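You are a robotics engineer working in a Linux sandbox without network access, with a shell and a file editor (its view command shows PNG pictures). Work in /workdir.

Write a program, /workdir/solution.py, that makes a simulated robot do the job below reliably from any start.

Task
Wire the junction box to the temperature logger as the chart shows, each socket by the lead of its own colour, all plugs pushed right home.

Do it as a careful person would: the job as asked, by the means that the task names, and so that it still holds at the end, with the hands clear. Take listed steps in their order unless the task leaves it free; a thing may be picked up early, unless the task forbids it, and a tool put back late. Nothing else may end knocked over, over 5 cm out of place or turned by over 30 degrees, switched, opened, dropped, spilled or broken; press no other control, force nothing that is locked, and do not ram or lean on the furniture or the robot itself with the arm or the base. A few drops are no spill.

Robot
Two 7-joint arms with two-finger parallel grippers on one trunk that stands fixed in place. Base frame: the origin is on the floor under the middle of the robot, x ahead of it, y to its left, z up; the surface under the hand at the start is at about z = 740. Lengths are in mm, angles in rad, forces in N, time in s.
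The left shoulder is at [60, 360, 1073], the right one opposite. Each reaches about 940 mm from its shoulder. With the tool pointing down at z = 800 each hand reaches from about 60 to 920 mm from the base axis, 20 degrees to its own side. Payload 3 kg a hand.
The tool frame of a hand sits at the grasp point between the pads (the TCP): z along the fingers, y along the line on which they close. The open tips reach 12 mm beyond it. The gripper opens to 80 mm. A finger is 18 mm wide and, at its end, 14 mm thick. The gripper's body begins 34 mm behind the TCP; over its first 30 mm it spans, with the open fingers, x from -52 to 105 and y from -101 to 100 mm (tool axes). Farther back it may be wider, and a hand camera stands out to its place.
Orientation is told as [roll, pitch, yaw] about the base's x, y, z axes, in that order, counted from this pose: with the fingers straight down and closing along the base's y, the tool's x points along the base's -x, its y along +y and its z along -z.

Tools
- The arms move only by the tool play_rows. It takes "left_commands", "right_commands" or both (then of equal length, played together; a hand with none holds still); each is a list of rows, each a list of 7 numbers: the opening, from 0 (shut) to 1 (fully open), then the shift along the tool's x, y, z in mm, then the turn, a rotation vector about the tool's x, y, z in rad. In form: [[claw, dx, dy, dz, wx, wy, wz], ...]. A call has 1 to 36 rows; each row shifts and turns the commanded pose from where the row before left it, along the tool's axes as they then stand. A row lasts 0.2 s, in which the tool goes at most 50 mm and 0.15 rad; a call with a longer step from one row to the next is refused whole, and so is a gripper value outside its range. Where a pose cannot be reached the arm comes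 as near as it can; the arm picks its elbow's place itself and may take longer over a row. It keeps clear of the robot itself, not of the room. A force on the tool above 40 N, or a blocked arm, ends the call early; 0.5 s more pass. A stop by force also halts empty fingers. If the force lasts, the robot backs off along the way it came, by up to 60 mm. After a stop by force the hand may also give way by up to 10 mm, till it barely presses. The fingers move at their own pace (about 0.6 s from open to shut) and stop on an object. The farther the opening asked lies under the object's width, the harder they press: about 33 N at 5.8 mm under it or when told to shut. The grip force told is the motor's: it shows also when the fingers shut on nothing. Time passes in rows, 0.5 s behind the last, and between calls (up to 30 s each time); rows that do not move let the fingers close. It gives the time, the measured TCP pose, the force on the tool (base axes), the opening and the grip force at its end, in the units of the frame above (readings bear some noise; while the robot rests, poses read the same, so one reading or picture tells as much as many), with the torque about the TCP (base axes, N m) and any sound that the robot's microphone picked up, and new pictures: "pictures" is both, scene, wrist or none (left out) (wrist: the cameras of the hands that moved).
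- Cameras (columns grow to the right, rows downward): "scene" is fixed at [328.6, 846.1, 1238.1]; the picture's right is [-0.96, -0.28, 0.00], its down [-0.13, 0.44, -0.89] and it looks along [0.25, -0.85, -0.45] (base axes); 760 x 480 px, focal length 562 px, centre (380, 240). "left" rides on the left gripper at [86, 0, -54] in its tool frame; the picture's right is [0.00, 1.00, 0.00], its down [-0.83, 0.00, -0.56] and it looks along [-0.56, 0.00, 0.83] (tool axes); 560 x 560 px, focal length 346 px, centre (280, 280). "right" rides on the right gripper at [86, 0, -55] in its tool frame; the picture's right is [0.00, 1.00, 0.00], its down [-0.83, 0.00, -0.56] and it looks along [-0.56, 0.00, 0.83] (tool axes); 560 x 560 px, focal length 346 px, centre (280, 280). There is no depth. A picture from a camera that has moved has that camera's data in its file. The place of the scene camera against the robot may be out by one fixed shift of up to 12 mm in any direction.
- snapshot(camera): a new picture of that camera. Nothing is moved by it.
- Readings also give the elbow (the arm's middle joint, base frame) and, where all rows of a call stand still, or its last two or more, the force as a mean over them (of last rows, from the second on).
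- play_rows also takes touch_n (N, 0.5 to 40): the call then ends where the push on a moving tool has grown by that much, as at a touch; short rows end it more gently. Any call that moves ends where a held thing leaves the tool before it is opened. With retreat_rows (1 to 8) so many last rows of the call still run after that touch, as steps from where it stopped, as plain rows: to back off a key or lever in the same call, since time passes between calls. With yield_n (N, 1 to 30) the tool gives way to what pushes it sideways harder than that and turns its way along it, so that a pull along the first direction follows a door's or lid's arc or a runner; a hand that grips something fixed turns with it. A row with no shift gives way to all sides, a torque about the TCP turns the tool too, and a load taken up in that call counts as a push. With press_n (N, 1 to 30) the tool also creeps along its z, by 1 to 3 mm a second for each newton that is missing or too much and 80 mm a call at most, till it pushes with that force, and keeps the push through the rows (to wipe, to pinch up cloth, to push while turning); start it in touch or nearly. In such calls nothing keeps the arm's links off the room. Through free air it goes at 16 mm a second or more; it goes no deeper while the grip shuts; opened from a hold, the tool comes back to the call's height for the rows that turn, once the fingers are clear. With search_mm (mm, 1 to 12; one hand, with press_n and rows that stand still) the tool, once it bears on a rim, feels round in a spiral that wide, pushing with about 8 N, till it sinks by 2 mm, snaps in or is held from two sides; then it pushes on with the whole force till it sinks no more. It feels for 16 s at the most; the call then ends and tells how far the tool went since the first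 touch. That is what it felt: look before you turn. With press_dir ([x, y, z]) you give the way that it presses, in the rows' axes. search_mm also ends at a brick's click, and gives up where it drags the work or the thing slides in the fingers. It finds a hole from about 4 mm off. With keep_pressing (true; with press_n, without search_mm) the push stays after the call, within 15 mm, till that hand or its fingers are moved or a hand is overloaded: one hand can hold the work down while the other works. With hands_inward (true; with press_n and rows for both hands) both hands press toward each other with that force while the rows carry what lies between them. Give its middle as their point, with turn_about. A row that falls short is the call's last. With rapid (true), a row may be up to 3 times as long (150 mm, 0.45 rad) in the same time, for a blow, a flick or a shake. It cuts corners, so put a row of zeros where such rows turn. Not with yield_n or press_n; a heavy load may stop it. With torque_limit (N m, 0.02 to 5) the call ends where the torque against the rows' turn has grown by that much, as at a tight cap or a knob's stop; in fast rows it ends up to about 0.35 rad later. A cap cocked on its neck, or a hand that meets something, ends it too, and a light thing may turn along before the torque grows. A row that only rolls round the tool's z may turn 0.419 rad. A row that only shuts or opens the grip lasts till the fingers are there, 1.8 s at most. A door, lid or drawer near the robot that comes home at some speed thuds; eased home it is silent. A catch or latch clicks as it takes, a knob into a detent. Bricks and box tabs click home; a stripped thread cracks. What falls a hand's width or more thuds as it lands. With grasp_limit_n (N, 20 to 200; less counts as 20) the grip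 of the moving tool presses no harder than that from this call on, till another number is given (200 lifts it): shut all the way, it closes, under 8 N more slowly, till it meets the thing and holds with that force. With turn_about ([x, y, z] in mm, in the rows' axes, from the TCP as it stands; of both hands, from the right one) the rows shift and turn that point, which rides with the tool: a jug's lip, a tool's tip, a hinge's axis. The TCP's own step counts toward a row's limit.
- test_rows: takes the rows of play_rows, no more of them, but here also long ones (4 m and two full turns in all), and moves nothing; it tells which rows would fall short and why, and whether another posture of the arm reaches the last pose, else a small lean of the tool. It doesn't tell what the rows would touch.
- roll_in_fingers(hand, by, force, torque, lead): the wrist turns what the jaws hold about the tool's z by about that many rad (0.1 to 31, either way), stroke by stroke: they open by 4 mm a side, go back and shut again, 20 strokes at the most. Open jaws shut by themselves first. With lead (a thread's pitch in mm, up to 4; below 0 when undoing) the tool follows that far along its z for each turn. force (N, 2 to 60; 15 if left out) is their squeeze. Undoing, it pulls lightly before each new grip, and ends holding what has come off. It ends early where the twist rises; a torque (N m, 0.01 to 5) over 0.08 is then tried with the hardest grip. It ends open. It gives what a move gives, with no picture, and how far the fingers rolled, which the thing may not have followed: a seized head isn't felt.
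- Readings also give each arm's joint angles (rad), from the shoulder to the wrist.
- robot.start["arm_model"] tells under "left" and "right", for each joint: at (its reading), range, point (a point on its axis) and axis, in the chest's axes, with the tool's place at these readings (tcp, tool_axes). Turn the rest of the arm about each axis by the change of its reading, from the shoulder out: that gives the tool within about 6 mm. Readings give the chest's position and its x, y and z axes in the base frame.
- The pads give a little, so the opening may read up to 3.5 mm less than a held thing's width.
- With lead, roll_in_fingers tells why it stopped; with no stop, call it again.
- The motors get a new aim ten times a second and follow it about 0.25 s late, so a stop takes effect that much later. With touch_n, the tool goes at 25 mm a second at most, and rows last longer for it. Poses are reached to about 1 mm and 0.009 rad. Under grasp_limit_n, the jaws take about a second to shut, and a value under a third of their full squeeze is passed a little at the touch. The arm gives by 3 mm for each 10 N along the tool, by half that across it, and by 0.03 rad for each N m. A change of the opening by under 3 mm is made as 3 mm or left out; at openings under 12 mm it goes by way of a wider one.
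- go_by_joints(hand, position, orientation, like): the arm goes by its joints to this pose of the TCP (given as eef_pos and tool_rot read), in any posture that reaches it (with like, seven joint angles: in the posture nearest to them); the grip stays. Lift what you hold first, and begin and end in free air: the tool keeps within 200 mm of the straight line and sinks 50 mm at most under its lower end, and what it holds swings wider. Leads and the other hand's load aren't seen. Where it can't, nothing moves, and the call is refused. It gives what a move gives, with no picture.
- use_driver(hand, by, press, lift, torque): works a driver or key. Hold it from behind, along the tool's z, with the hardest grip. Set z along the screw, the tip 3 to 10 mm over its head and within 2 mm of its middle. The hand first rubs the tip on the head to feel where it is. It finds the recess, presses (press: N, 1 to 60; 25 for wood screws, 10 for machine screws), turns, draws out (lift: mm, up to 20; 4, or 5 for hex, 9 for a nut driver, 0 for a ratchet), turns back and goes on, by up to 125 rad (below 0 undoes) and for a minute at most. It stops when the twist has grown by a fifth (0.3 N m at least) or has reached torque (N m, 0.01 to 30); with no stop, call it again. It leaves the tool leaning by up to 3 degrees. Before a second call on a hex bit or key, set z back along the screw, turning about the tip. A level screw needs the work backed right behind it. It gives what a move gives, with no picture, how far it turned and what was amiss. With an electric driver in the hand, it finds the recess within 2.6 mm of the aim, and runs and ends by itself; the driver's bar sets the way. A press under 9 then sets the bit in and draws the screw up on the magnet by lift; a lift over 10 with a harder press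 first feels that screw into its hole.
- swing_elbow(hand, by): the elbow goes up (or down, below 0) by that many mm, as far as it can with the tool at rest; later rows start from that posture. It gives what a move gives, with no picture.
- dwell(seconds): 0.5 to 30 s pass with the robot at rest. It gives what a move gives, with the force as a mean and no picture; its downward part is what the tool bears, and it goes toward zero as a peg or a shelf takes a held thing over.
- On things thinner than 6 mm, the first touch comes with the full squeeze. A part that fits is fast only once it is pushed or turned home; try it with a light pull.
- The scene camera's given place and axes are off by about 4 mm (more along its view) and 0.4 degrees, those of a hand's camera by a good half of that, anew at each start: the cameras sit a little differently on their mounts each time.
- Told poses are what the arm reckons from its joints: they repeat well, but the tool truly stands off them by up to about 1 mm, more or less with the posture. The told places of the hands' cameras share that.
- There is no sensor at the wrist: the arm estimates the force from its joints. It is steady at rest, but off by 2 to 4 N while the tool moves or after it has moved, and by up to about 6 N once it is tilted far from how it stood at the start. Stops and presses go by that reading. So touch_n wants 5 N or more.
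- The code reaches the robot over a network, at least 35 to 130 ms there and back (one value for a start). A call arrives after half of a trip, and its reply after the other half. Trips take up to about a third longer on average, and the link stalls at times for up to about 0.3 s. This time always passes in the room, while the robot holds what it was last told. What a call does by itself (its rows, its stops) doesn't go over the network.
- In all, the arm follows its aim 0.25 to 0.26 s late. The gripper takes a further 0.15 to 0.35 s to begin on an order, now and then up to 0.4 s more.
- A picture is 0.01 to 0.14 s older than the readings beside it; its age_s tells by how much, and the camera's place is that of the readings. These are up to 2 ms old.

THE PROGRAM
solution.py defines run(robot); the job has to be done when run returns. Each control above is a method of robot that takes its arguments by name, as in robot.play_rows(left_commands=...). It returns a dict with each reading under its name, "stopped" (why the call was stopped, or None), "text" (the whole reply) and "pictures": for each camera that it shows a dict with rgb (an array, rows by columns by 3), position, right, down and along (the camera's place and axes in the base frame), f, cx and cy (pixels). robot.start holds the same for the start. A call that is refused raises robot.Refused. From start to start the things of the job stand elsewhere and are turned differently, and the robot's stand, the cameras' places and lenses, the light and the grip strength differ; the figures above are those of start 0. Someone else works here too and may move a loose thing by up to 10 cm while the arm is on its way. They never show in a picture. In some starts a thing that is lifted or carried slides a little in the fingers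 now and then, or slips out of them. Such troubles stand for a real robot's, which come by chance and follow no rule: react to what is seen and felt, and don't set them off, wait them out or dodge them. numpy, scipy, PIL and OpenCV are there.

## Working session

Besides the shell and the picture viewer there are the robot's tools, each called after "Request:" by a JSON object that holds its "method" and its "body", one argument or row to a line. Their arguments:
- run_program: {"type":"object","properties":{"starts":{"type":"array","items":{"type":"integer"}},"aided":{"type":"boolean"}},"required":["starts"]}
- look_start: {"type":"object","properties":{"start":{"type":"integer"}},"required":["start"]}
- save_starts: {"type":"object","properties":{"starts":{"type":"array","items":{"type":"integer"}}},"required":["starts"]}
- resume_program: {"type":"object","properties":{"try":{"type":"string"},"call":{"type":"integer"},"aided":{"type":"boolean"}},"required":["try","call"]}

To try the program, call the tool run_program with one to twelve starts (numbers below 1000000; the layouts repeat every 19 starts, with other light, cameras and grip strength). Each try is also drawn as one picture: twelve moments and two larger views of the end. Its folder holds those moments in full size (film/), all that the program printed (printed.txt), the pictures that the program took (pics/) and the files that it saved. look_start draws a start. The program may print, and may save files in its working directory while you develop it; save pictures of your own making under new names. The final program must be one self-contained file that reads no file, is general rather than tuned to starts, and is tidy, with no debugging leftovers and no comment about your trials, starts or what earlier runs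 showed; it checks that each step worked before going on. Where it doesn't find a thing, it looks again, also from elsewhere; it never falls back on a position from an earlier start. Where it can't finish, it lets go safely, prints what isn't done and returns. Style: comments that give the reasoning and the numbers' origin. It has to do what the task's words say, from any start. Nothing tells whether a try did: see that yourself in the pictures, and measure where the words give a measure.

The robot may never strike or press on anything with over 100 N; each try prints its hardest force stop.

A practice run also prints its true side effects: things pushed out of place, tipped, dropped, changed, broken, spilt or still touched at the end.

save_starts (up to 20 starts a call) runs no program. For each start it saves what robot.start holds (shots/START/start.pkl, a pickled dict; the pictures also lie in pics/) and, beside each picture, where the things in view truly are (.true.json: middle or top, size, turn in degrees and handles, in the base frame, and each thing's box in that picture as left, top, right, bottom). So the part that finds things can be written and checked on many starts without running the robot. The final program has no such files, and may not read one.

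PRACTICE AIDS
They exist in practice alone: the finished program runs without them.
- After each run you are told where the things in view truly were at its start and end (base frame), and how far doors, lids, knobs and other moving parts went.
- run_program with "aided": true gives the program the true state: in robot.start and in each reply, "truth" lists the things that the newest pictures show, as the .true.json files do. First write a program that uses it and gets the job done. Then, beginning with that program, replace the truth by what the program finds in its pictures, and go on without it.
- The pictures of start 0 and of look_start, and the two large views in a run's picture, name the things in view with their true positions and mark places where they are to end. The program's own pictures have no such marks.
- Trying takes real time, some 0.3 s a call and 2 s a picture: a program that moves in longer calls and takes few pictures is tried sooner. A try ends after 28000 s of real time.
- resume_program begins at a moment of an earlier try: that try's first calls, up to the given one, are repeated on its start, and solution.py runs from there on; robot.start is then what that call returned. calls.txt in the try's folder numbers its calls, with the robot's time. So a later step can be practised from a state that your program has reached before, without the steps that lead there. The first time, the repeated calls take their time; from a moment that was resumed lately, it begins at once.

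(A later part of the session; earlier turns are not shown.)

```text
truly, at the start (base frame, mm): green probe lead middle [688.0, 43.0, 753.0]; green probe plug middle [688.0, 346.0, 756.0], turned 0.0 degrees; green probe plug middle [688.0, -260.0, 756.0], turned -180.0 degrees; pink probe lead middle [763.0, 43.0, 753.0]; pink probe plug middle [764.0, 346.0, 756.0], turned 0.0 degrees; pink probe plug middle [764.0, -260.0, 756.0], turned -180.0 degrees; orange probe lead middle [611.0, 43.0, 753.0]; orange probe plug middle [612.0, 346.0, 756.0], turned 0.0 degrees; orange probe plug middle [612.0, -260.0, 756.0], turned -180.0 degrees; purple probe lead middle [650.0, 107.0, 753.0]; purple probe plug middle [650.0, 410.0, 756.0], turned 0.0 degrees; purple probe plug middle [650.0, -196.0, 756.0], turned -180.0 degrees; black probe lead middle [726.0, 107.0, 753.0]; black probe plug middle [726.0, 410.0, 756.0], turned 0.0 degrees; black probe plug middle [726.0, -196.0, 756.0], turned -180.0 degrees; junction box middle [852.0, 275.0, 779.0], turned -90.0 degrees
truly, at the end (base frame, mm): green probe lead middle [688.0, 43.0, 753.0]; green probe plug middle [688.0, 346.0, 756.0], turned 0.0 degrees; green probe plug middle [688.0, -260.0, 756.0], turned -180.0 degrees; pink probe lead middle [763.0, 43.0, 753.0]; pink probe plug middle [764.0, 346.0, 756.0], turned 0.0 degrees; pink probe plug middle [764.0, -260.0, 756.0], turned -180.0 degrees; orange probe lead middle [611.0, 43.0, 753.0]; orange probe plug middle [612.0, 346.0, 756.0], turned 0.0 degrees; orange probe plug middle [612.0, -260.0, 756.0], turned -180.0 degrees; purple probe lead middle [650.0, 107.0, 753.0]; purple probe plug middle [650.0, 410.0, 756.0], turned 0.0 degrees; purple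 probe plug middle [650.0, -196.0, 756.0], turned -180.0 degrees; black probe lead middle [726.0, 107.0, 753.0]; black probe plug middle [726.0, 410.0, 756.0], turned 0.0 degrees; black probe plug middle [726.0, -196.0, 756.0], turned -180.0 degrees; junction box middle [852.0, 275.0, 779.0], turned -90.0 degrees
 17.9  
   left goal [764. 341. 800.] err [ 0.2 -0.6  0.1] rot [0.11 0.09 0.13] F [-0.5 -0.9  1.6] w 32.4 str 588 t 21.3  
   left goal [688. 341. 830.] err [-0.4  0.7 -0.4] rot [-0.11 -0.    0.13] F [-0.3  0.5  0.2] w 32.4 str 541 t 22.5  
{'green probe plug': [{'name': 'green probe plug', 'centre': [688.0, 346.0, 756.0], 'size': [25.0, 13.0, 58.0], 'yaw': 0.0, 'tilt': 90, 'foot_top_z': [750.0, 763.0]}, {'name': 'green probe plug', 'centre': [688.0, -260.0, 756.0], 'size': [25.0, 13.0, 58.0], 'yaw': -180.0, 'tilt': 90, 'foot_top_z': [750.0, 763.0]}], 'pink probe plug': [{'name': 'pink probe plug', 'centre': [764.0, 346.0, 756.0], 'size': [25.0, 13.0, 58.0], 'yaw': 0.0, 'tilt': 90, 'foot_top_z': [750.0, 763.0]}, {'name': 'pink probe plug', 'centre': [764.0, -260.0, 756.0], 'size': [25.0, 13.0, 58.0], 'yaw': -180.0, 'tilt': 90, 'foot_top_z': [750.0, 763.0]}], 'orange probe plug': [{'name': 'orange probe plug', 'centre': [612.0, 346.0, 756.0], 'size': [25.0, 13.0, 58.0], 'yaw': 0.0, 'tilt': 90, 'foot_top_z': [750.0, 763.0]}, {'name': 'orange probe plug', 'centre': [612.0, -260.0, 756.0], 'size': [25.0, 13.0, 58.0], 'yaw': -180.0, 'tilt': 90, 'foot_top_z': [750.0, 763.0]}], 'purple probe plug': [{'name': 'purple probe plug', 'centre': [650.0, 410.0, 756.0], 'size': [25.0, 13.0, 58.0], 'yaw': 0.0, 'tilt': 90, 'foot_top_z': [750.0, 763.0]}, {'name': 'purple probe plug', 'centre': [650.0, -196.0, 756.0], 'size': [25.0, 13.0, 58.0], 'yaw': -180.0, 'tilt': 90, 'foot_top_z':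 [750.0, 763.0]}], 'black probe plug': [{'name': 'black probe plug', 'centre': [726.0, 410.0, 756.0], 'size': [25.0, 13.0, 58.0], 'yaw': 0.0, 'tilt': 90, 'foot_top_z': [750.0, 763.0]}, {'name': 'black probe plug', 'centre': [726.0, -196.0, 756.0], 'size': [25.0, 13.0, 58.0], 'yaw': -180.0, 'tilt': 90, 'foot_top_z': [750.0, 763.0]}], 'junction box': [{'name': 'junction box', 'centre': [852.0, 275.0, 779.0], 'size': [300.0, 90.0, 58.0], 'yaw': -90.0, 'tilt': 0, 'foot_top_z': [750.0, 808.0]}], 'temperature logger': [{'name': 'temperature logger', 'centre': [852.0, -107.0, 779.0], 'size': [355.0, 90.0, 58.0], 'yaw': -90.0, 'tilt': 0, 'foot_top_z': [750.0, 808.0]}], 'probe lead kit board': [{'name': 'probe lead kit board', 'centre': [747.0, 75.0, 753.0], 'size': [780.0, 330.0, 26.0], 'yaw': -90.0, 'tilt': 0, 'foot_top_z': [740.0, 766.0]}], 'wiring chart': [{'name': 'wiring chart', 'centre': [979.0, 75.0, 885.0], 'size': [420.0, 115.0, 290.0], 'yaw': -90.0, 'tilt': 0, 'foot_top_z': [740.0, 1030.0]}]}

start 7: the program ran to its end; ended at 24 s after 19 calls; force stops 0; side effects: none; picture: runs/005_start7/film.png
truly, at the start (base frame, mm): green probe lead middle [638.0, 43.0, 753.0]; green probe plug middle [638.0, 346.0, 756.0], turned 0.0 degrees; green probe plug middle [638.0, -260.0, 756.0], turned -180.0 degrees; pink probe lead middle [713.0, 43.0, 753.0]; pink probe plug middle [714.0, 346.0, 756.0], turned 0.0 degrees; pink probe plug middle [714.0, -260.0, 756.0], turned -180.0 degrees; orange probe lead middle [561.0, 43.0, 753.0]; orange probe plug middle [562.0, 346.0, 756.0], turned 0.0 degrees; orange probe plug middle [562.0, -260.0, 756.0], turned -180.0 degrees; purple probe lead middle [600.0, 107.0, 753.0]; purple probe plug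 middle [600.0, 410.0, 756.0], turned 0.0 degrees; purple probe plug middle [600.0, -196.0, 756.0], turned -180.0 degrees; black probe lead middle [676.0, 107.0, 753.0]; black probe plug middle [676.0, 410.0, 756.0], turned 0.0 degrees; black probe plug middle [676.0, -196.0, 756.0], turned -180.0 degrees; junction box middle [802.0, 275.0, 779.0], turned -90.0 degrees
truly, at the end (base frame, mm): green probe lead middle [638.0, 43.0, 753.0]; green probe plug middle [638.0, 346.0, 756.0], turned 0.0 degrees; green probe plug middle [638.0, -260.0, 756.0], turned -180.0 degrees; pink probe lead middle [713.0, 43.0, 753.0]; pink probe plug middle [714.0, 346.0, 756.0], turned 0.0 degrees; pink probe plug middle [714.0, -260.0, 756.0], turned -180.0 degrees; orange probe lead middle [561.0, 43.0, 753.0]; orange probe plug middle [562.0, 346.0, 756.0], turned 0.0 degrees; orange probe plug middle [562.0, -260.0, 756.0], turned -180.0 degrees; purple probe lead middle [600.0, 107.0, 753.0]; purple probe plug middle [600.0, 410.0, 756.0], turned 0.0 degrees; purple probe plug middle [600.0, -196.0, 756.0], turned -180.0 degrees; black probe lead middle [676.0, 107.0, 753.0]; black probe plug middle [676.0, 410.0, 756.0], turned 0.0 degrees; black probe plug middle [676.0, -196.0, 756.0], turned -180.0 degrees; junction box middle [802.0, 275.0, 779.0], turned -90.0 degrees
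 0.  ] F [ 0.9 -0.7  1.4] w 31.6 str 582 t 16.9  
   left goal [697. 330. 800.] err [ 0.   0.1 -0.4] rot [-0.29  0.11  0.  ] F [-0.7 -1.9  1.3] w 31.6 str 554 t 18.6  
   left goal [714. 341. 800.] err [-0.2  0.   0.1] rot [ 0.23 -0.2   0.3 ] F [-1.2 -2.1  1.2] w 31.6 str 538 t 22.2  
   left goal [638. 341. 830.] err [-0.1 -0.4 -0.3] rot [ 0.11 -0.17 -0.1 ] F [ 0.1 -1.5  2.1] w 31.6 str 492 t 23.5  
{'green probe plug': [{'name': 'green probe plug', 'centre': [638.0, 346.0, 756.0], 'size': [25.0, 13.0, 58.0], 'yaw': 0.0, 'tilt': 90, 'foot_top_z': [750.0, 763.0]}, {'name': 'green probe plug', 'centre': [638.0, -260.0, 756.0], 'size': [25.0, 13.0, 58.0], 'yaw': -180.0, 'tilt': 90, 'foot_top_z': [750.0, 763.0]}], 'pink probe plug': [{'name': 'pink probe plug', 'centre': [714.0, 346.0, 756.0], 'size': [25.0, 13.0, 58.0], 'yaw': 0.0, 'tilt': 90, 'foot_top_z': [750.0, 763.0]}, {'name': 'pink probe plug', 'centre': [714.0, -260.0, 756.0], 'size': [25.0, 13.0, 58.0], 'yaw': -180.0, 'tilt': 90, 'foot_top_z': [750.0, 763.0]}], 'orange probe plug': [{'name': 'orange probe plug', 'centre': [562.0, 346.0, 756.0], 'size': [25.0, 13.0, 58.0], 'yaw': 0.0, 'tilt': 90, 'foot_top_z': [750.0, 763.0]}, {'name': 'orange probe plug', 'centre': [562.0, -260.0, 756.0], 'size': [25.0, 13.0, 58.0], 'yaw': -180.0, 'tilt': 90, 'foot_top_z': [750.0, 763.0]}], 'purple probe plug': [{'name': 'purple probe plug', 'centre': [600.0, 410.0, 756.0], 'size': [25.0, 13.0, 58.0], 'yaw': 0.0, 'tilt': 90, 'foot_top_z': [750.0, 763.0]}, {'name': 'purple probe plug', 'centre': [600.0, -196.0, 756.0], 'size': [25.0, 13.0, 58.0], 'yaw': -180.0, 'tilt': 90, 'foot_top_z': [750.0, 763.0]}], 'black probe plug': [{'name': 'black probe plug', 'centre': [676.0, 410.0, 756.0], 'size': [25.0, 13.0, 58.0], 'yaw': 0.0, 'tilt':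 90, 'foot_top_z': [750.0, 763.0]}, {'name': 'black probe plug', 'centre': [676.0, -196.0, 756.0], 'size': [25.0, 13.0, 58.0], 'yaw': -180.0, 'tilt': 90, 'foot_top_z': [750.0, 763.0]}], 'junction box': [{'name': 'junction box', 'centre': [802.0, 275.0, 779.0], 'size': [300.0, 90.0, 58.0], 'yaw': -90.0, 'tilt': 0, 'foot_top_z': [750.0, 808.0]}], 'temperature logger': [{'name': 'temperature logger', 'centre': [802.0, -107.0, 779.0], 'size': [355.0, 90.0, 58.0], 'yaw': -90.0, 'tilt': 0, 'foot_top_z': [750.0, 808.0]}], 'probe lead kit board': [{'name': 'probe lead kit board', 'centre': [697.0, 75.0, 753.0], 'size': [780.0, 330.0, 26.0], 'yaw': -90.0, 'tilt': 0, 'foot_top_z': [740.0, 766.0]}]}

start 8: the program ran to its end; ended at 24 s after 19 calls; force stops 0; side effects: none; picture: runs/005_start8/film.png
truly, at the start (base frame, mm): green probe lead middle [688.0, 143.0, 753.0]; green probe plug middle [688.0, 446.0, 756.0], turned 0.0 degrees; green probe plug middle [688.0, -160.0, 756.0], turned -180.0 degrees; pink probe lead middle [763.0, 143.0, 753.0]; pink probe plug middle [764.0, 446.0, 756.0], turned 0.0 degrees; pink probe plug middle [764.0, -160.0, 756.0], turned 180.0 degrees; orange probe lead middle [611.0, 143.0, 753.0]; orange probe plug middle [612.0, 446.0, 756.0], turned 0.0 degrees; orange probe plug middle [612.0, -160.0, 756.0], turned -180.0 degrees; purple probe lead middle [650.0, 207.0, 753.0]; purple probe plug middle [650.0, 510.0, 756.0], turned 0.0 degrees; purple probe plug middle [650.0, -96.0, 756.0], turned -180.0 degrees; black probe lead middle [726.0, 207.0, 753.0]; black probe plug middle [726.0, 510.0, 756.0], turned 0.0 degrees; black probe plug middle [726.0, -96.0, 756.0], turned -180.0 degrees; probe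 lead kit board middle [747.0, 175.0, 753.0], turned -90.0 degrees
truly, at the end (base frame, mm): green probe lead middle [688.0, 143.0, 753.0]; green probe plug middle [688.0, 446.0, 756.0], turned 0.0 degrees; green probe plug middle [688.0, -160.0, 756.0], turned -180.0 degrees; pink probe lead middle [763.0, 143.0, 753.0]; pink probe plug middle [764.0, 446.0, 756.0], turned 0.0 degrees; pink probe plug middle [764.0, -160.0, 756.0], turned 180.0 degrees; orange probe lead middle [611.0, 143.0, 753.0]; orange probe plug middle [612.0, 446.0, 756.0], turned 0.0 degrees; orange probe plug middle [612.0, -160.0, 756.0], turned -180.0 degrees; purple probe lead middle [650.0, 207.0, 753.0]; purple probe plug middle [650.0, 510.0, 756.0], turned 0.0 degrees; purple probe plug middle [650.0, -96.0, 756.0], turned -180.0 degrees; black probe lead middle [726.0, 207.0, 753.0]; black probe plug middle [726.0, 510.0, 756.0], turned 0.0 degrees; black probe plug middle [726.0, -96.0, 756.0], turned -180.0 degrees; junction box middle [852.0, 375.0, 779.0], turned -90.0 degrees
 -0.11 -0.29] F [ 0.3  0.1 -0.8] w 32.2 str 609 t 17.6  
   left goal [747. 430. 800.] err [-0.1 -0.9 -0.9] rot [-0.17 -0.17 -0.  ] F [-0.7  1.2 -1.6] w 32.2 str 606 t 19.2  
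   left goal [764. 441. 800.] err [-0.2 -0.8 -0.8] rot [-0.17 -0.08  0.24] F [-0.6  2.  -1.7] w 32.2 str 592 t 22.7  
   left goal [688. 441. 830.] err [-0.6  0.2  0.4] rot [0.11 0.   0.13] F [ 1.7  0.8 -1.3] w 32.2 str 546 t 24.1  
{'green probe plug': [{'name': 'green probe plug', 'centre': [688.0, 446.0, 756.0], 'size': [25.0, 13.0, 58.0], 'yaw': 0.0, 'tilt': 90, 'foot_top_z': [750.0, 763.0]}, {'name': 'green probe plug', 'centre': [688.0, -160.0, 756.0], 'size': [25.0, 13.0, 58.0], 'yaw': -180.0, 'tilt': 90, 'foot_top_z': [750.0, 763.0]}], 'pink probe plug': [{'name': 'pink probe plug', 'centre': [764.0, 446.0, 756.0], 'size': [25.0, 13.0, 58.0], 'yaw': 0.0, 'tilt': 90, 'foot_top_z': [750.0, 763.0]}, {'name': 'pink probe plug', 'centre': [764.0, -160.0, 756.0], 'size': [25.0, 13.0, 58.0], 'yaw': 180.0, 'tilt': 90, 'foot_top_z': [750.0, 763.0]}], 'orange probe plug': [{'name': 'orange probe plug', 'centre': [612.0, 446.0, 756.0], 'size': [25.0, 13.0, 58.0], 'yaw': 0.0, 'tilt': 90, 'foot_top_z': [750.0, 763.0]}, {'name': 'orange probe plug', 'centre': [612.0, -160.0, 756.0], 'size': [25.0, 13.0, 58.0], 'yaw': -180.0, 'tilt': 90, 'foot_top_z': [750.0, 763.0]}], 'purple probe plug': [{'name': 'purple probe plug', 'centre': [650.0, 510.0, 756.0], 'size': [25.0, 13.0, 58.0], 'yaw': 0.0, 'tilt': 90, 'foot_top_z': [750.0, 763.0]}, {'name': 'purple probe plug', 'centre': [650.0, -96.0, 756.0], 'size': [25.0, 13.0, 58.0], 'yaw': -180.0, 'tilt': 90, 'foot_top_z': [750.0, 763.0]}], 'black probe plug': [{'name': 'black probe plug', 'centre': [726.0, 510.0, 756.0], 'size': [25.0, 13.0, 58.0], 'yaw': 0.0, 'tilt': 90, 'foot_top_z': [750.0, 763.0]}, {'name': 'black probe plug', 'centre': [726.0, -96.0, 756.0], 'size': [25.0, 13.0, 58.0], 'yaw': -180.0, 'tilt': 90, 'foot_top_z': [750.0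, 763.0]}], 'probe lead kit board': [{'name': 'probe lead kit board', 'centre': [747.0, 175.0, 753.0], 'size': [780.0, 330.0, 26.0], 'yaw': -90.0, 'tilt': 0, 'foot_top_z': [740.0, 766.0]}], 'temperature logger': [{'name': 'temperature logger', 'centre': [852.0, -8.0, 779.0], 'size': [355.0, 90.0, 58.0], 'yaw': -90.0, 'tilt': 0, 'foot_top_z': [750.0, 808.0]}], 'junction box': [{'name': 'junction box', 'centre': [852.0, 375.0, 779.0], 'size': [300.0, 90.0, 58.0], 'yaw': -90.0, 'tilt': 0, 'foot_top_z': [750.0, 808.0]}]}

start 9: the program ran to its end; ended at 23 s after 19 calls; force stops 0; side effects: none; picture: runs/005_start9/film.png
truly, at the start (base frame, mm): green probe lead middle [588.0, 43.0, 753.0]; green probe plug middle [588.0, 346.0, 756.0], turned 0.0 degrees; green probe plug middle [588.0, -260.0, 756.0], turned -180.0 degrees; pink probe lead middle [663.0, 43.0, 753.0]; pink probe plug middle [664.0, 346.0, 756.0], turned 0.0 degrees; pink probe plug middle [664.0, -260.0, 756.0], turned -180.0 degrees; orange probe lead middle [511.0, 43.0, 753.0]; orange probe plug middle [512.0, 346.0, 756.0], turned 0.0 degrees; orange probe plug middle [512.0, -260.0, 756.0], turned -180.0 degrees; purple probe lead middle [550.0, 107.0, 753.0]; purple probe plug middle [550.0, 410.0, 756.0], turned 0.0 degrees; purple probe plug middle [550.0, -196.0, 756.0], turned -180.0 degrees; black probe lead middle [626.0, 107.0, 753.0]; black probe plug middle [626.0, 410.0, 756.0], turned 0.0 degrees; black probe plug middle [626.0, -196.0, 756.0], turned -180.0 degrees; junction box middle [752.0, 275.0, 779.0], turned -90.0 degrees
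truly, at the end (base frame, mm): green probe lead middle [588.0, 43.0, 753.0]; green probe plug middle [588.0, 346.0, 756.0], turned 0.0 degrees; green probe plug middle [588.0, -260.0, 756.0], turned -180.0 degrees; pink probe lead middle [663.0, 43.0, 753.0]; pink probe plug middle [664.0, 346.0, 756.0], turned 0.0 degrees; pink probe plug middle [664.0, -260.0, 756.0], turned -180.0 degrees; orange probe lead middle [511.0, 43.0, 753.0]; orange probe plug middle [512.0, 346.0, 756.0], turned 0.0 degrees; orange probe plug middle [512.0, -260.0, 756.0], turned -180.0 degrees; purple probe lead middle [550.0, 107.0, 753.0]; purple probe plug middle [550.0, 410.0, 756.0], turned 0.0 degrees; purple probe plug middle [550.0, -196.0, 756.0], turned -180.0 degrees; black probe lead middle [626.0, 107.0, 753.0]; black probe plug middle [626.0, 410.0, 756.0], turned 0.0 degrees; black probe plug middle [626.0, -196.0, 756.0], turned -180.0 degrees; junction box middle [752.0, 275.0, 779.0], turned -90.0 degrees
4 t 18.1  
   left goal [664. 341. 800.] err [0.7 0.3 0.6] rot [-0.    0.03  0.07] F [0.  0.1 0.9] w 31.7 str 489 t 21.7  
   left goal [588. 341. 830.] err [ 0.5  0.4 -0.2] rot [-0.   -0.4  -0.22] F [-0.5  0.1  0.1] w 31.7 str 442 t 23.0  
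{'green probe plug': [{'name': 'green probe plug', 'centre': [588.0, 346.0, 756.0], 'size': [25.0, 13.0, 58.0], 'yaw': 0.0, 'tilt': 90, 'foot_top_z': [750.0, 763.0]}, {'name': 'green probe plug', 'centre': [588.0, -260.0, 756.0], 'size': [25.0, 13.0, 58.0], 'yaw': -180.0, 'tilt': 90, 'foot_top_z': [750.0, 763.0]}], 'pink probe plug': [{'name': 'pink probe plug', 'centre': [664.0, 346.0, 756.0], 'size': [25.0, 13.0, 58.0], 'yaw': 0.0, 'tilt': 90, 'foot_top_z': [750.0, 763.0]}, {'name': 'pink probe plug', 'centre': [664.0, -260.0, 756.0], 'size': [25.0, 13.0, 58.0], 'yaw': -180.0, 'tilt': 90, 'foot_top_z': [750.0, 763.0]}], 'orange probe plug': [{'name': 'orange probe plug', 'centre': [512.0, 346.0, 756.0], 'size': [25.0, 13.0, 58.0], 'yaw': 0.0, 'tilt': 90, 'foot_top_z': [750.0, 763.0]}, {'name': 'orange probe plug', 'centre': [512.0, -260.0, 756.0], 'size': [25.0, 13.0, 58.0], 'yaw': -180.0, 'tilt': 90, 'foot_top_z': [750.0, 763.0]}], 'purple probe plug': [{'name': 'purple probe plug', 'centre': [550.0, 410.0, 756.0], 'size': [25.0, 13.0, 58.0], 'yaw': 0.0, 'tilt': 90, 'foot_top_z': [750.0, 763.0]}, {'name': 'purple probe plug', 'centre': [550.0, -196.0, 756.0], 'size': [25.0, 13.0, 58.0], 'yaw': -180.0, 'tilt': 90, 'foot_top_z': [750.0, 763.0]}], 'black probe plug': [{'name': 'black probe plug', 'centre': [626.0, 410.0, 756.0], 'size': [25.0, 13.0, 58.0], 'yaw': 0.0, 'tilt': 90, 'foot_top_z': [750.0, 763.0]}, {'name': 'black probe plug', 'centre': [626.0, -196.0, 756.0], 'size': [25.0, 13.0, 58.0], 'yaw': -180.0, 'tilt': 90, 'foot_top_z': [750.0, 763.0]}], 'junction box': [{'name': 'junction box', 'centre': [752.0, 275.0, 779.0], 'size': [300.0, 90.0, 58.0], 'yaw': -90.0, 'tilt': 0, 'foot_top_z': [750.0, 808.0]}], 'temperature logger': [{'name': 'temperature logger', 'centre':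 [752.0, -107.0, 779.0], 'size': [355.0, 90.0, 58.0], 'yaw': -90.0, 'tilt': 0, 'foot_top_z': [750.0, 808.0]}], 'probe lead kit board': [{'name': 'probe lead kit board', 'centre': [647.0, 75.0, 753.0], 'size': [780.0, 330.0, 26.0], 'yaw': -90.0, 'tilt': 0, 'foot_top_z': [740.0, 766.0]}], 'wiring chart': [{'name': 'wiring chart', 'centre': [879.0, 75.0, 885.0], 'size': [420.0, 115.0, 290.0], 'yaw': -90.0, 'tilt': 0, 'foot_top_z': [740.0, 1030.0]}]}

start 10: the program ran to its end; ended at 23 s after 19 calls; force stops 0; side effects: none; picture: runs/005_start10/film.png
truly, at the start (base frame, mm): green probe lead middle [638.0, 43.0, 753.0]; green probe plug middle [638.0, 346.0, 756.0], turned 0.0 degrees; green probe plug middle [638.0, -260.0, 756.0], turned -180.0 degrees; pink probe lead middle [713.0, 43.0, 753.0]; pink probe plug middle [714.0, 346.0, 756.0], turned 0.0 degrees; pink probe plug middle [714.0, -260.0, 756.0], turned -180.0 degrees; orange probe lead middle [561.0, 43.0, 753.0]; orange probe plug middle [562.0, 346.0, 756.0], turned 0.0 degrees; orange probe plug middle [562.0, -260.0, 756.0], turned -180.0 degrees; purple probe lead middle [600.0, 107.0, 753.0]; purple probe plug middle [600.0, 410.0, 756.0], turned 0.0 degrees; purple probe plug middle [600.0, -196.0, 756.0], turned -180.0 degrees; black probe lead middle [676.0, 107.0, 753.0]; black probe plug middle [676.0, 410.0, 756.0], turned 0.0 degrees; black probe plug middle [676.0, -196.0, 756.0], turned -180.0 degrees; junction box middle [802.0, 275.0, 779.0], turned -90.0 degrees
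truly, at the end (base frame, mm): green probe lead middle [638.0, 43.0, 753.0]; green probe plug middle [638.0, 346.0, 756.0], turned 0.0 degrees; green probe plug middle [638.0, -260.0, 756.0], turned -180.0 degrees; pink probe lead middle [713.0, 43.0, 753.0]; pink probe plug middle [714.0, 346.0, 756.0], turned 0.0 degrees; pink probe plug middle [714.0, -260.0, 756.0], turned -180.0 degrees; orange probe lead middle [561.0, 43.0, 753.0]; orange probe plug middle [562.0, 346.0, 756.0], turned 0.0 degrees; orange probe plug middle [562.0, -260.0, 756.0], turned -180.0 degrees; purple probe lead middle [600.0, 107.0, 753.0]; purple probe plug middle [600.0, 410.0, 756.0], turned 0.0 degrees; purple probe plug middle [600.0, -196.0, 756.0], turned -180.0 degrees; black probe lead middle [676.0, 107.0, 753.0]; black probe plug middle [676.0, 410.0, 756.0], turned 0.0 degrees; black probe plug middle [676.0, -196.0, 756.0], turned -180.0 degrees; junction box middle [802.0, 275.0, 779.0], turned -90.0 degrees
 17.9  
   left goal [714. 341. 800.] err [ 1.3 -0.7  0.8] rot [ 0.11 -0.2  -0.22] F [-0.9  1.3 -0.4] w 32.3 str 538 t 21.5  
   left goal [638. 341. 830.] err [ 0.9 -0.2 -0.9] rot [-0.12 -0.52 -0.16] F [1.9 0.5 0.2] w 32.3 str 492 t 22.8  
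{'green probe plug': [{'name': 'green probe plug', 'centre': [638.0, 346.0, 756.0], 'size': [25.0, 13.0, 58.0], 'yaw': 0.0, 'tilt': 90, 'foot_top_z': [750.0, 763.0]}, {'name': 'green probe plug', 'centre': [638.0, -260.0, 756.0], 'size': [25.0, 13.0, 58.0], 'yaw': -180.0, 'tilt': 90, 'foot_top_z': [750.0, 763.0]}], 'pink probe plug': [{'name': 'pink probe plug', 'centre': [714.0, 346.0, 756.0], 'size': [25.0, 13.0, 58.0], 'yaw': 0.0, 'tilt': 90, 'foot_top_z': [750.0, 763.0]}, {'name': 'pink probe plug', 'centre': [714.0, -260.0, 756.0], 'size': [25.0, 13.0, 58.0], 'yaw': -180.0, 'tilt': 90, 'foot_top_z': [750.0, 763.0]}], 'orange probe plug': [{'name': 'orange probe plug', 'centre': [562.0, 346.0, 756.0], 'size': [25.0, 13.0, 58.0], 'yaw': 0.0, 'tilt': 90, 'foot_top_z': [750.0, 763.0]}, {'name': 'orange probe plug', 'centre': [562.0, -260.0, 756.0], 'size': [25.0, 13.0, 58.0], 'yaw': -180.0, 'tilt': 90, 'foot_top_z': [750.0, 763.0]}], 'purple probe plug': [{'name': 'purple probe plug', 'centre': [600.0, 410.0, 756.0], 'size': [25.0, 13.0, 58.0], 'yaw': 0.0, 'tilt': 90, 'foot_top_z': [750.0, 763.0]}, {'name': 'purple probe plug', 'centre': [600.0, -196.0, 756.0], 'size': [25.0, 13.0, 58.0], 'yaw': -180.0, 'tilt': 90, 'foot_top_z': [750.0, 763.0]}], 'black probe plug': [{'name': 'black probe plug', 'centre': [676.0, 410.0, 756.0], 'size': [25.0, 13.0, 58.0], 'yaw': 0.0, 'tilt': 90, 'foot_top_z': [750.0, 763.0]}, {'name': 'black probe plug', 'centre': [676.0, -196.0, 756.0], 'size': [25.0, 13.0, 58.0], 'yaw': -180.0, 'tilt': 90, 'foot_top_z': [750.0, 763.0]}], 'junction box': [{'name': 'junction box', 'centre': [802.0, 275.0, 779.0], 'size': [300.0, 90.0, 58.0], 'yaw': -90.0, 'tilt': 0, 'foot_top_z': [750.0, 808.0]}], 'temperature logger': [{'name': 'temperature logger', 'centre':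 [802.0, -107.0, 779.0], 'size': [355.0, 90.0, 58.0], 'yaw': -90.0, 'tilt': 0, 'foot_top_z': [750.0, 808.0]}], 'probe lead kit board': [{'name': 'probe lead kit board', 'centre': [697.0, 75.0, 753.0], 'size': [780.0, 330.0, 26.0], 'yaw': -90.0, 'tilt': 0, 'foot_top_z': [740.0, 766.0]}], 'wiring chart': [{'name': 'wiring chart', 'centre': [929.0, 75.0, 885.0], 'size': [420.0, 115.0, 290.0], 'yaw': -90.0, 'tilt': 0, 'foot_top_z': [740.0, 1030.0]}]}

start 11: the program ran to its end; ended at 24 s after 19 calls; force stops 0; side effects: none; picture: runs/005_start11/film.png
truly, at the start (base frame, mm): green probe lead middle [688.0, 143.0, 753.0]; green probe plug middle [688.0, 446.0, 756.0], turned 0.0 degrees; green probe plug middle [688.0, -160.0, 756.0], turned -180.0 degrees; pink probe lead middle [763.0, 143.0, 753.0]; pink probe plug middle [764.0, 446.0, 756.0], turned 0.0 degrees; pink probe plug middle [764.0, -160.0, 756.0], turned -180.0 degrees; orange probe lead middle [611.0, 143.0, 753.0]; orange probe plug middle [612.0, 446.0, 756.0], turned 0.0 degrees; orange probe plug middle [612.0, -160.0, 756.0], turned -180.0 degrees; purple probe lead middle [650.0, 207.0, 753.0]; purple probe plug middle [650.0, 510.0, 756.0], turned 0.0 degrees; purple probe plug middle [650.0, -96.0, 756.0], turned -180.0 degrees; black probe lead middle [726.0, 207.0, 753.0]; black probe plug middle [726.0, 510.0, 756.0], turned 0.0 degrees; black probe plug middle [726.0, -96.0, 756.0], turned -180.0 degrees; temperature logger middle [852.0, -7.0, 779.0], turned -90.0 degrees
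truly, at the end (base frame, mm): green probe lead middle [688.0, 143.0, 753.0]; green probe plug middle [688.0, 446.0, 756.0], turned 0.0 degrees; green probe plug middle [688.0, -160.0, 756.0], turned -180.0 degrees; pink probe lead middle [763.0, 143.0, 753.0]; pink probe plug middle [764.0, 446.0, 756.0], turned 0.0 degrees; pink probe plug middle [764.0, -160.0, 756.0], turned -180.0 degrees; orange probe lead middle [611.0, 143.0, 753.0]; orange probe plug middle [612.0, 446.0, 756.0], turned 0.0 degrees; orange probe plug middle [612.0, -160.0, 756.0], turned -180.0 degrees; purple probe lead middle [650.0, 207.0, 753.0]; purple probe plug middle [650.0, 510.0, 756.0], turned 0.0 degrees; purple probe plug middle [650.0, -96.0, 756.0], turned -180.0 degrees; black probe lead middle [726.0, 207.0, 753.0]; black probe plug middle [726.0, 510.0, 756.0], turned 0.0 degrees; black probe plug middle [726.0, -96.0, 756.0], turned -180.0 degrees; junction box middle [852.0, 375.0, 779.0], turned -90.0 degrees
23 -0.17] F [ 0.3  1.8 -1. ] w 31.9 str 609 t 17.8  
   left goal [747. 430. 800.] err [ 1.  -0.5 -0.2] rot [-0.11  0.11 -0.29] F [ 0.8  0.3 -0.7] w 31.9 str 606 t 19.4  
   left goal [764. 441. 800.] err [ 0.1 -0.5 -0.2] rot [-0.    0.09  0.01] F [ 0.2  1.1 -0.6] w 31.9 str 592 t 22.9  
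   left goal [688. 441. 830.] err [ 0.1 -0.4 -0.7] rot [-0.11 -0.11 -0.22] F [ 1.   0.5 -1.1] w 31.9 str 546 t 24.2  
{'green probe plug': [{'name': 'green probe plug', 'centre': [688.0, 446.0, 756.0], 'size': [25.0, 13.0, 58.0], 'yaw': 0.0, 'tilt': 90, 'foot_top_z': [750.0, 763.0]}, {'name': 'green probe plug', 'centre': [688.0, -160.0, 756.0], 'size': [25.0, 13.0, 58.0], 'yaw': -180.0, 'tilt': 90, 'foot_top_z': [750.0, 763.0]}], 'pink probe plug': [{'name': 'pink probe plug', 'centre': [764.0, 446.0, 756.0], 'size': [25.0, 13.0, 58.0], 'yaw': 0.0, 'tilt': 90, 'foot_top_z': [750.0, 763.0]}, {'name': 'pink probe plug', 'centre': [764.0, -160.0, 756.0], 'size': [25.0, 13.0, 58.0], 'yaw': -180.0, 'tilt': 90, 'foot_top_z': [750.0, 763.0]}], 'orange probe plug': [{'name': 'orange probe plug', 'centre': [612.0, 446.0, 756.0], 'size': [25.0, 13.0, 58.0], 'yaw': 0.0, 'tilt': 90, 'foot_top_z': [750.0, 763.0]}, {'name': 'orange probe plug', 'centre': [612.0, -160.0, 756.0], 'size': [25.0, 13.0, 58.0], 'yaw': -180.0, 'tilt': 90, 'foot_top_z': [750.0, 763.0]}], 'purple probe plug': [{'name': 'purple probe plug', 'centre': [650.0, 510.0, 756.0], 'size': [25.0, 13.0, 58.0], 'yaw': 0.0, 'tilt': 90, 'foot_top_z': [750.0, 763.0]}, {'name': 'purple probe plug', 'centre': [650.0, -96.0, 756.0], 'size': [25.0, 13.0, 58.0], 'yaw': -180.0, 'tilt': 90, 'foot_top_z': [750.0, 763.0]}], 'black probe plug': [{'name': 'black probe plug', 'centre': [726.0, 510.0, 756.0], 'size': [25.0, 13.0, 58.0], 'yaw': 0.0, 'tilt': 90, 'foot_top_z': [750.0, 763.0]}, {'name': 'black probe plug', 'centre': [726.0, -96.0, 756.0], 'size': [25.0, 13.0, 58.0], 'yaw': -180.0, 'tilt': 90, 'foot_top_z': [750.0, 763.0]}], 'temperature logger': [{'name': 'temperature logger', 'centre': [852.0, -7.0, 779.0], 'size': [355.0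, 90.0, 58.0], 'yaw': -90.0, 'tilt': 0, 'foot_top_z': [750.0, 808.0]}], 'junction box': [{'name': 'junction box', 'centre': [852.0, 375.0, 779.0], 'size': [300.0, 90.0, 58.0], 'yaw': -90.0, 'tilt': 0, 'foot_top_z': [750.0, 808.0]}], 'probe lead kit board': [{'name': 'probe lead kit board', 'centre': [747.0, 175.0, 753.0], 'size': [780.0, 330.0, 26.0], 'yaw': -90.0, 'tilt': 0, 'foot_top_z': [740.0, 766.0]}]}

start 12: the program ran to its end; ended at 23 s after 19 calls; force stops 0; side effects: none; picture: runs/005_start12/film.png
truly, at the start (base frame, mm): green probe lead middle [588.0, 43.0, 753.0]; green probe plug middle [588.0, 346.0, 756.0], turned 0.0 degrees; green probe plug middle [588.0, -260.0, 756.0], turned -180.0 degrees; pink probe lead middle [663.0, 43.0, 753.0]; pink probe plug middle [664.0, 346.0, 756.0], turned 0.0 degrees; pink probe plug middle [664.0, -260.0, 756.0], turned -180.0 degrees; orange probe lead middle [511.0, 43.0, 753.0]; orange probe plug middle [512.0, 346.0, 756.0], turned 0.0 degrees; orange probe plug middle [512.0, -260.0, 756.0], turned -180.0 degrees; purple probe lead middle [550.0, 107.0, 753.0]; purple probe plug middle [550.0, 410.0, 756.0], turned 0.0 degrees; purple probe plug middle [550.0, -196.0, 756.0], turned -180.0 degrees; black probe lead middle [626.0, 107.0, 753.0]; black probe plug middle [626.0, 410.0, 756.0], turned 0.0 degrees; black probe plug middle [626.0, -196.0, 756.0], turned -180.0 degrees; junction box middle [752.0, 275.0, 779.0], turned -90.0 degrees
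truly, at the end (base frame, mm): green probe lead middle [588.0, 43.0, 753.0]; green probe plug middle [588.0, 346.0, 756.0], turned 0.0 degrees; green probe plug middle [588.0, -260.0, 756.0], turned -180.0 degrees; pink probe lead middle [663.0, 43.0, 753.0]; pink probe plug middle [664.0, 346.0, 756.0], turned 0.0 degrees; pink probe plug middle [664.0, -260.0, 756.0], turned -180.0 degrees; orange probe lead middle [511.0, 43.0, 753.0]; orange probe plug middle [512.0, 346.0, 756.0], turned 0.0 degrees; orange probe plug middle [512.0, -260.0, 756.0], turned -180.0 degrees; purple probe lead middle [550.0, 107.0, 753.0]; purple probe plug middle [550.0, 410.0, 756.0], turned 0.0 degrees; black probe lead middle [626.0, 107.0, 753.0]; black probe plug middle [626.0, 410.0, 756.0], turned 0.0 degrees; black probe plug middle [626.0, -196.0, 756.0], turned -180.0 degrees; junction box middle [752.0, 275.0, 779.0], turned -90.0 degrees; probe lead kit board middle [647.0, 75.0, 753.0], turned -90.0 degrees
.23 0.11] F [0.8 0.1 0.2] w 32.5 str 535 t 16.3  
   left goal [647. 330. 800.] err [-0.4 -0.5 -0.1] rot [-0.11  0.11 -0.11] F [ 1.2 -0.5  0.3] w 32.5 str 504 t 17.9  
   left goal [664. 341. 800.] err [-0.1  0.2  0.1] rot [ 0.    0.09 -0.22] F [ 1.2 -0.3  2.2] w 32.5 str 489 t 21.3  
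   left goal [588. 341. 830.] err [ 0.   0.3 -0.5] rot [ 0.23 -0.11  0.01] F [ 1.7 -0.6  0.5] w 32.5 str 442 t 22.5  
{'green probe plug': [{'name': 'green probe plug', 'centre': [588.0, 346.0, 756.0], 'size': [25.0, 13.0, 58.0], 'yaw': 0.0, 'tilt': 90, 'foot_top_z': [750.0, 763.0]}, {'name': 'green probe plug', 'centre': [588.0, -260.0, 756.0], 'size': [25.0, 13.0, 58.0], 'yaw': -180.0, 'tilt': 90, 'foot_top_z': [750.0, 763.0]}], 'pink probe plug': [{'name': 'pink probe plug', 'centre': [664.0, 346.0, 756.0], 'size': [25.0, 13.0, 58.0], 'yaw': 0.0, 'tilt': 90, 'foot_top_z': [750.0, 763.0]}, {'name': 'pink probe plug', 'centre': [664.0, -260.0, 756.0], 'size': [25.0, 13.0, 58.0], 'yaw': -180.0, 'tilt': 90, 'foot_top_z': [750.0, 763.0]}], 'orange probe plug': [{'name': 'orange probe plug', 'centre': [512.0, 346.0, 756.0], 'size': [25.0, 13.0, 58.0], 'yaw': 0.0, 'tilt': 90, 'foot_top_z': [750.0, 763.0]}, {'name': 'orange probe plug', 'centre': [512.0, -260.0, 756.0], 'size': [25.0, 13.0, 58.0], 'yaw': -180.0, 'tilt': 90, 'foot_top_z': [750.0, 763.0]}], 'purple probe plug': [{'name': 'purple probe plug', 'centre': [550.0, 410.0, 756.0], 'size': [25.0, 13.0, 58.0], 'yaw': 0.0, 'tilt': 90, 'foot_top_z': [750.0, 763.0]}, {'name': 'purple probe plug', 'centre': [550.0, -196.0, 756.0], 'size': [25.0, 13.0, 58.0], 'yaw': -180.0, 'tilt': 90, 'foot_top_z': [750.0, 763.0]}], 'black probe plug': [{'name': 'black probe plug', 'centre': [626.0, 410.0, 756.0], 'size': [25.0, 13.0, 58.0], 'yaw': 0.0, 'tilt': 90, 'foot_top_z': [750.0, 763.0]}, {'name': 'black probe plug', 'centre': [626.0, -196.0, 756.0], 'size': [25.0, 13.0, 58.0], 'yaw': -180.0, 'tilt': 90, 'foot_top_z': [750.0, 763.0]}], 'junction box': [{'name': 'junction box', 'centre': [752.0, 275.0, 779.0], 'size': [300.0, 90.0, 58.0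], 'yaw': -90.0, 'tilt': 0, 'foot_top_z': [750.0, 808.0]}], 'temperature logger': [{'name': 'temperature logger', 'centre': [752.0, -107.0, 779.0], 'size': [355.0, 90.0, 58.0], 'yaw': -90.0, 'tilt': 0, 'foot_top_z': [750.0, 808.0]}], 'probe lead kit board': [{'name': 'probe lead kit board', 'centre': [647.0, 75.0, 753.0], 'size': [780.0, 330.0, 26.0], 'yaw': -90.0, 'tilt': 0, 'foot_top_z': [740.0, 766.0]}]}
```

```bash
cd /workdir; ls runs
```

```text
002_start17
003_start17
004_start15
005_start0
005_start1
005_start10
005_start11
005_start12
005_start2
005_start3
005_start5
005_start6
005_start7
005_start8
005_start9
```

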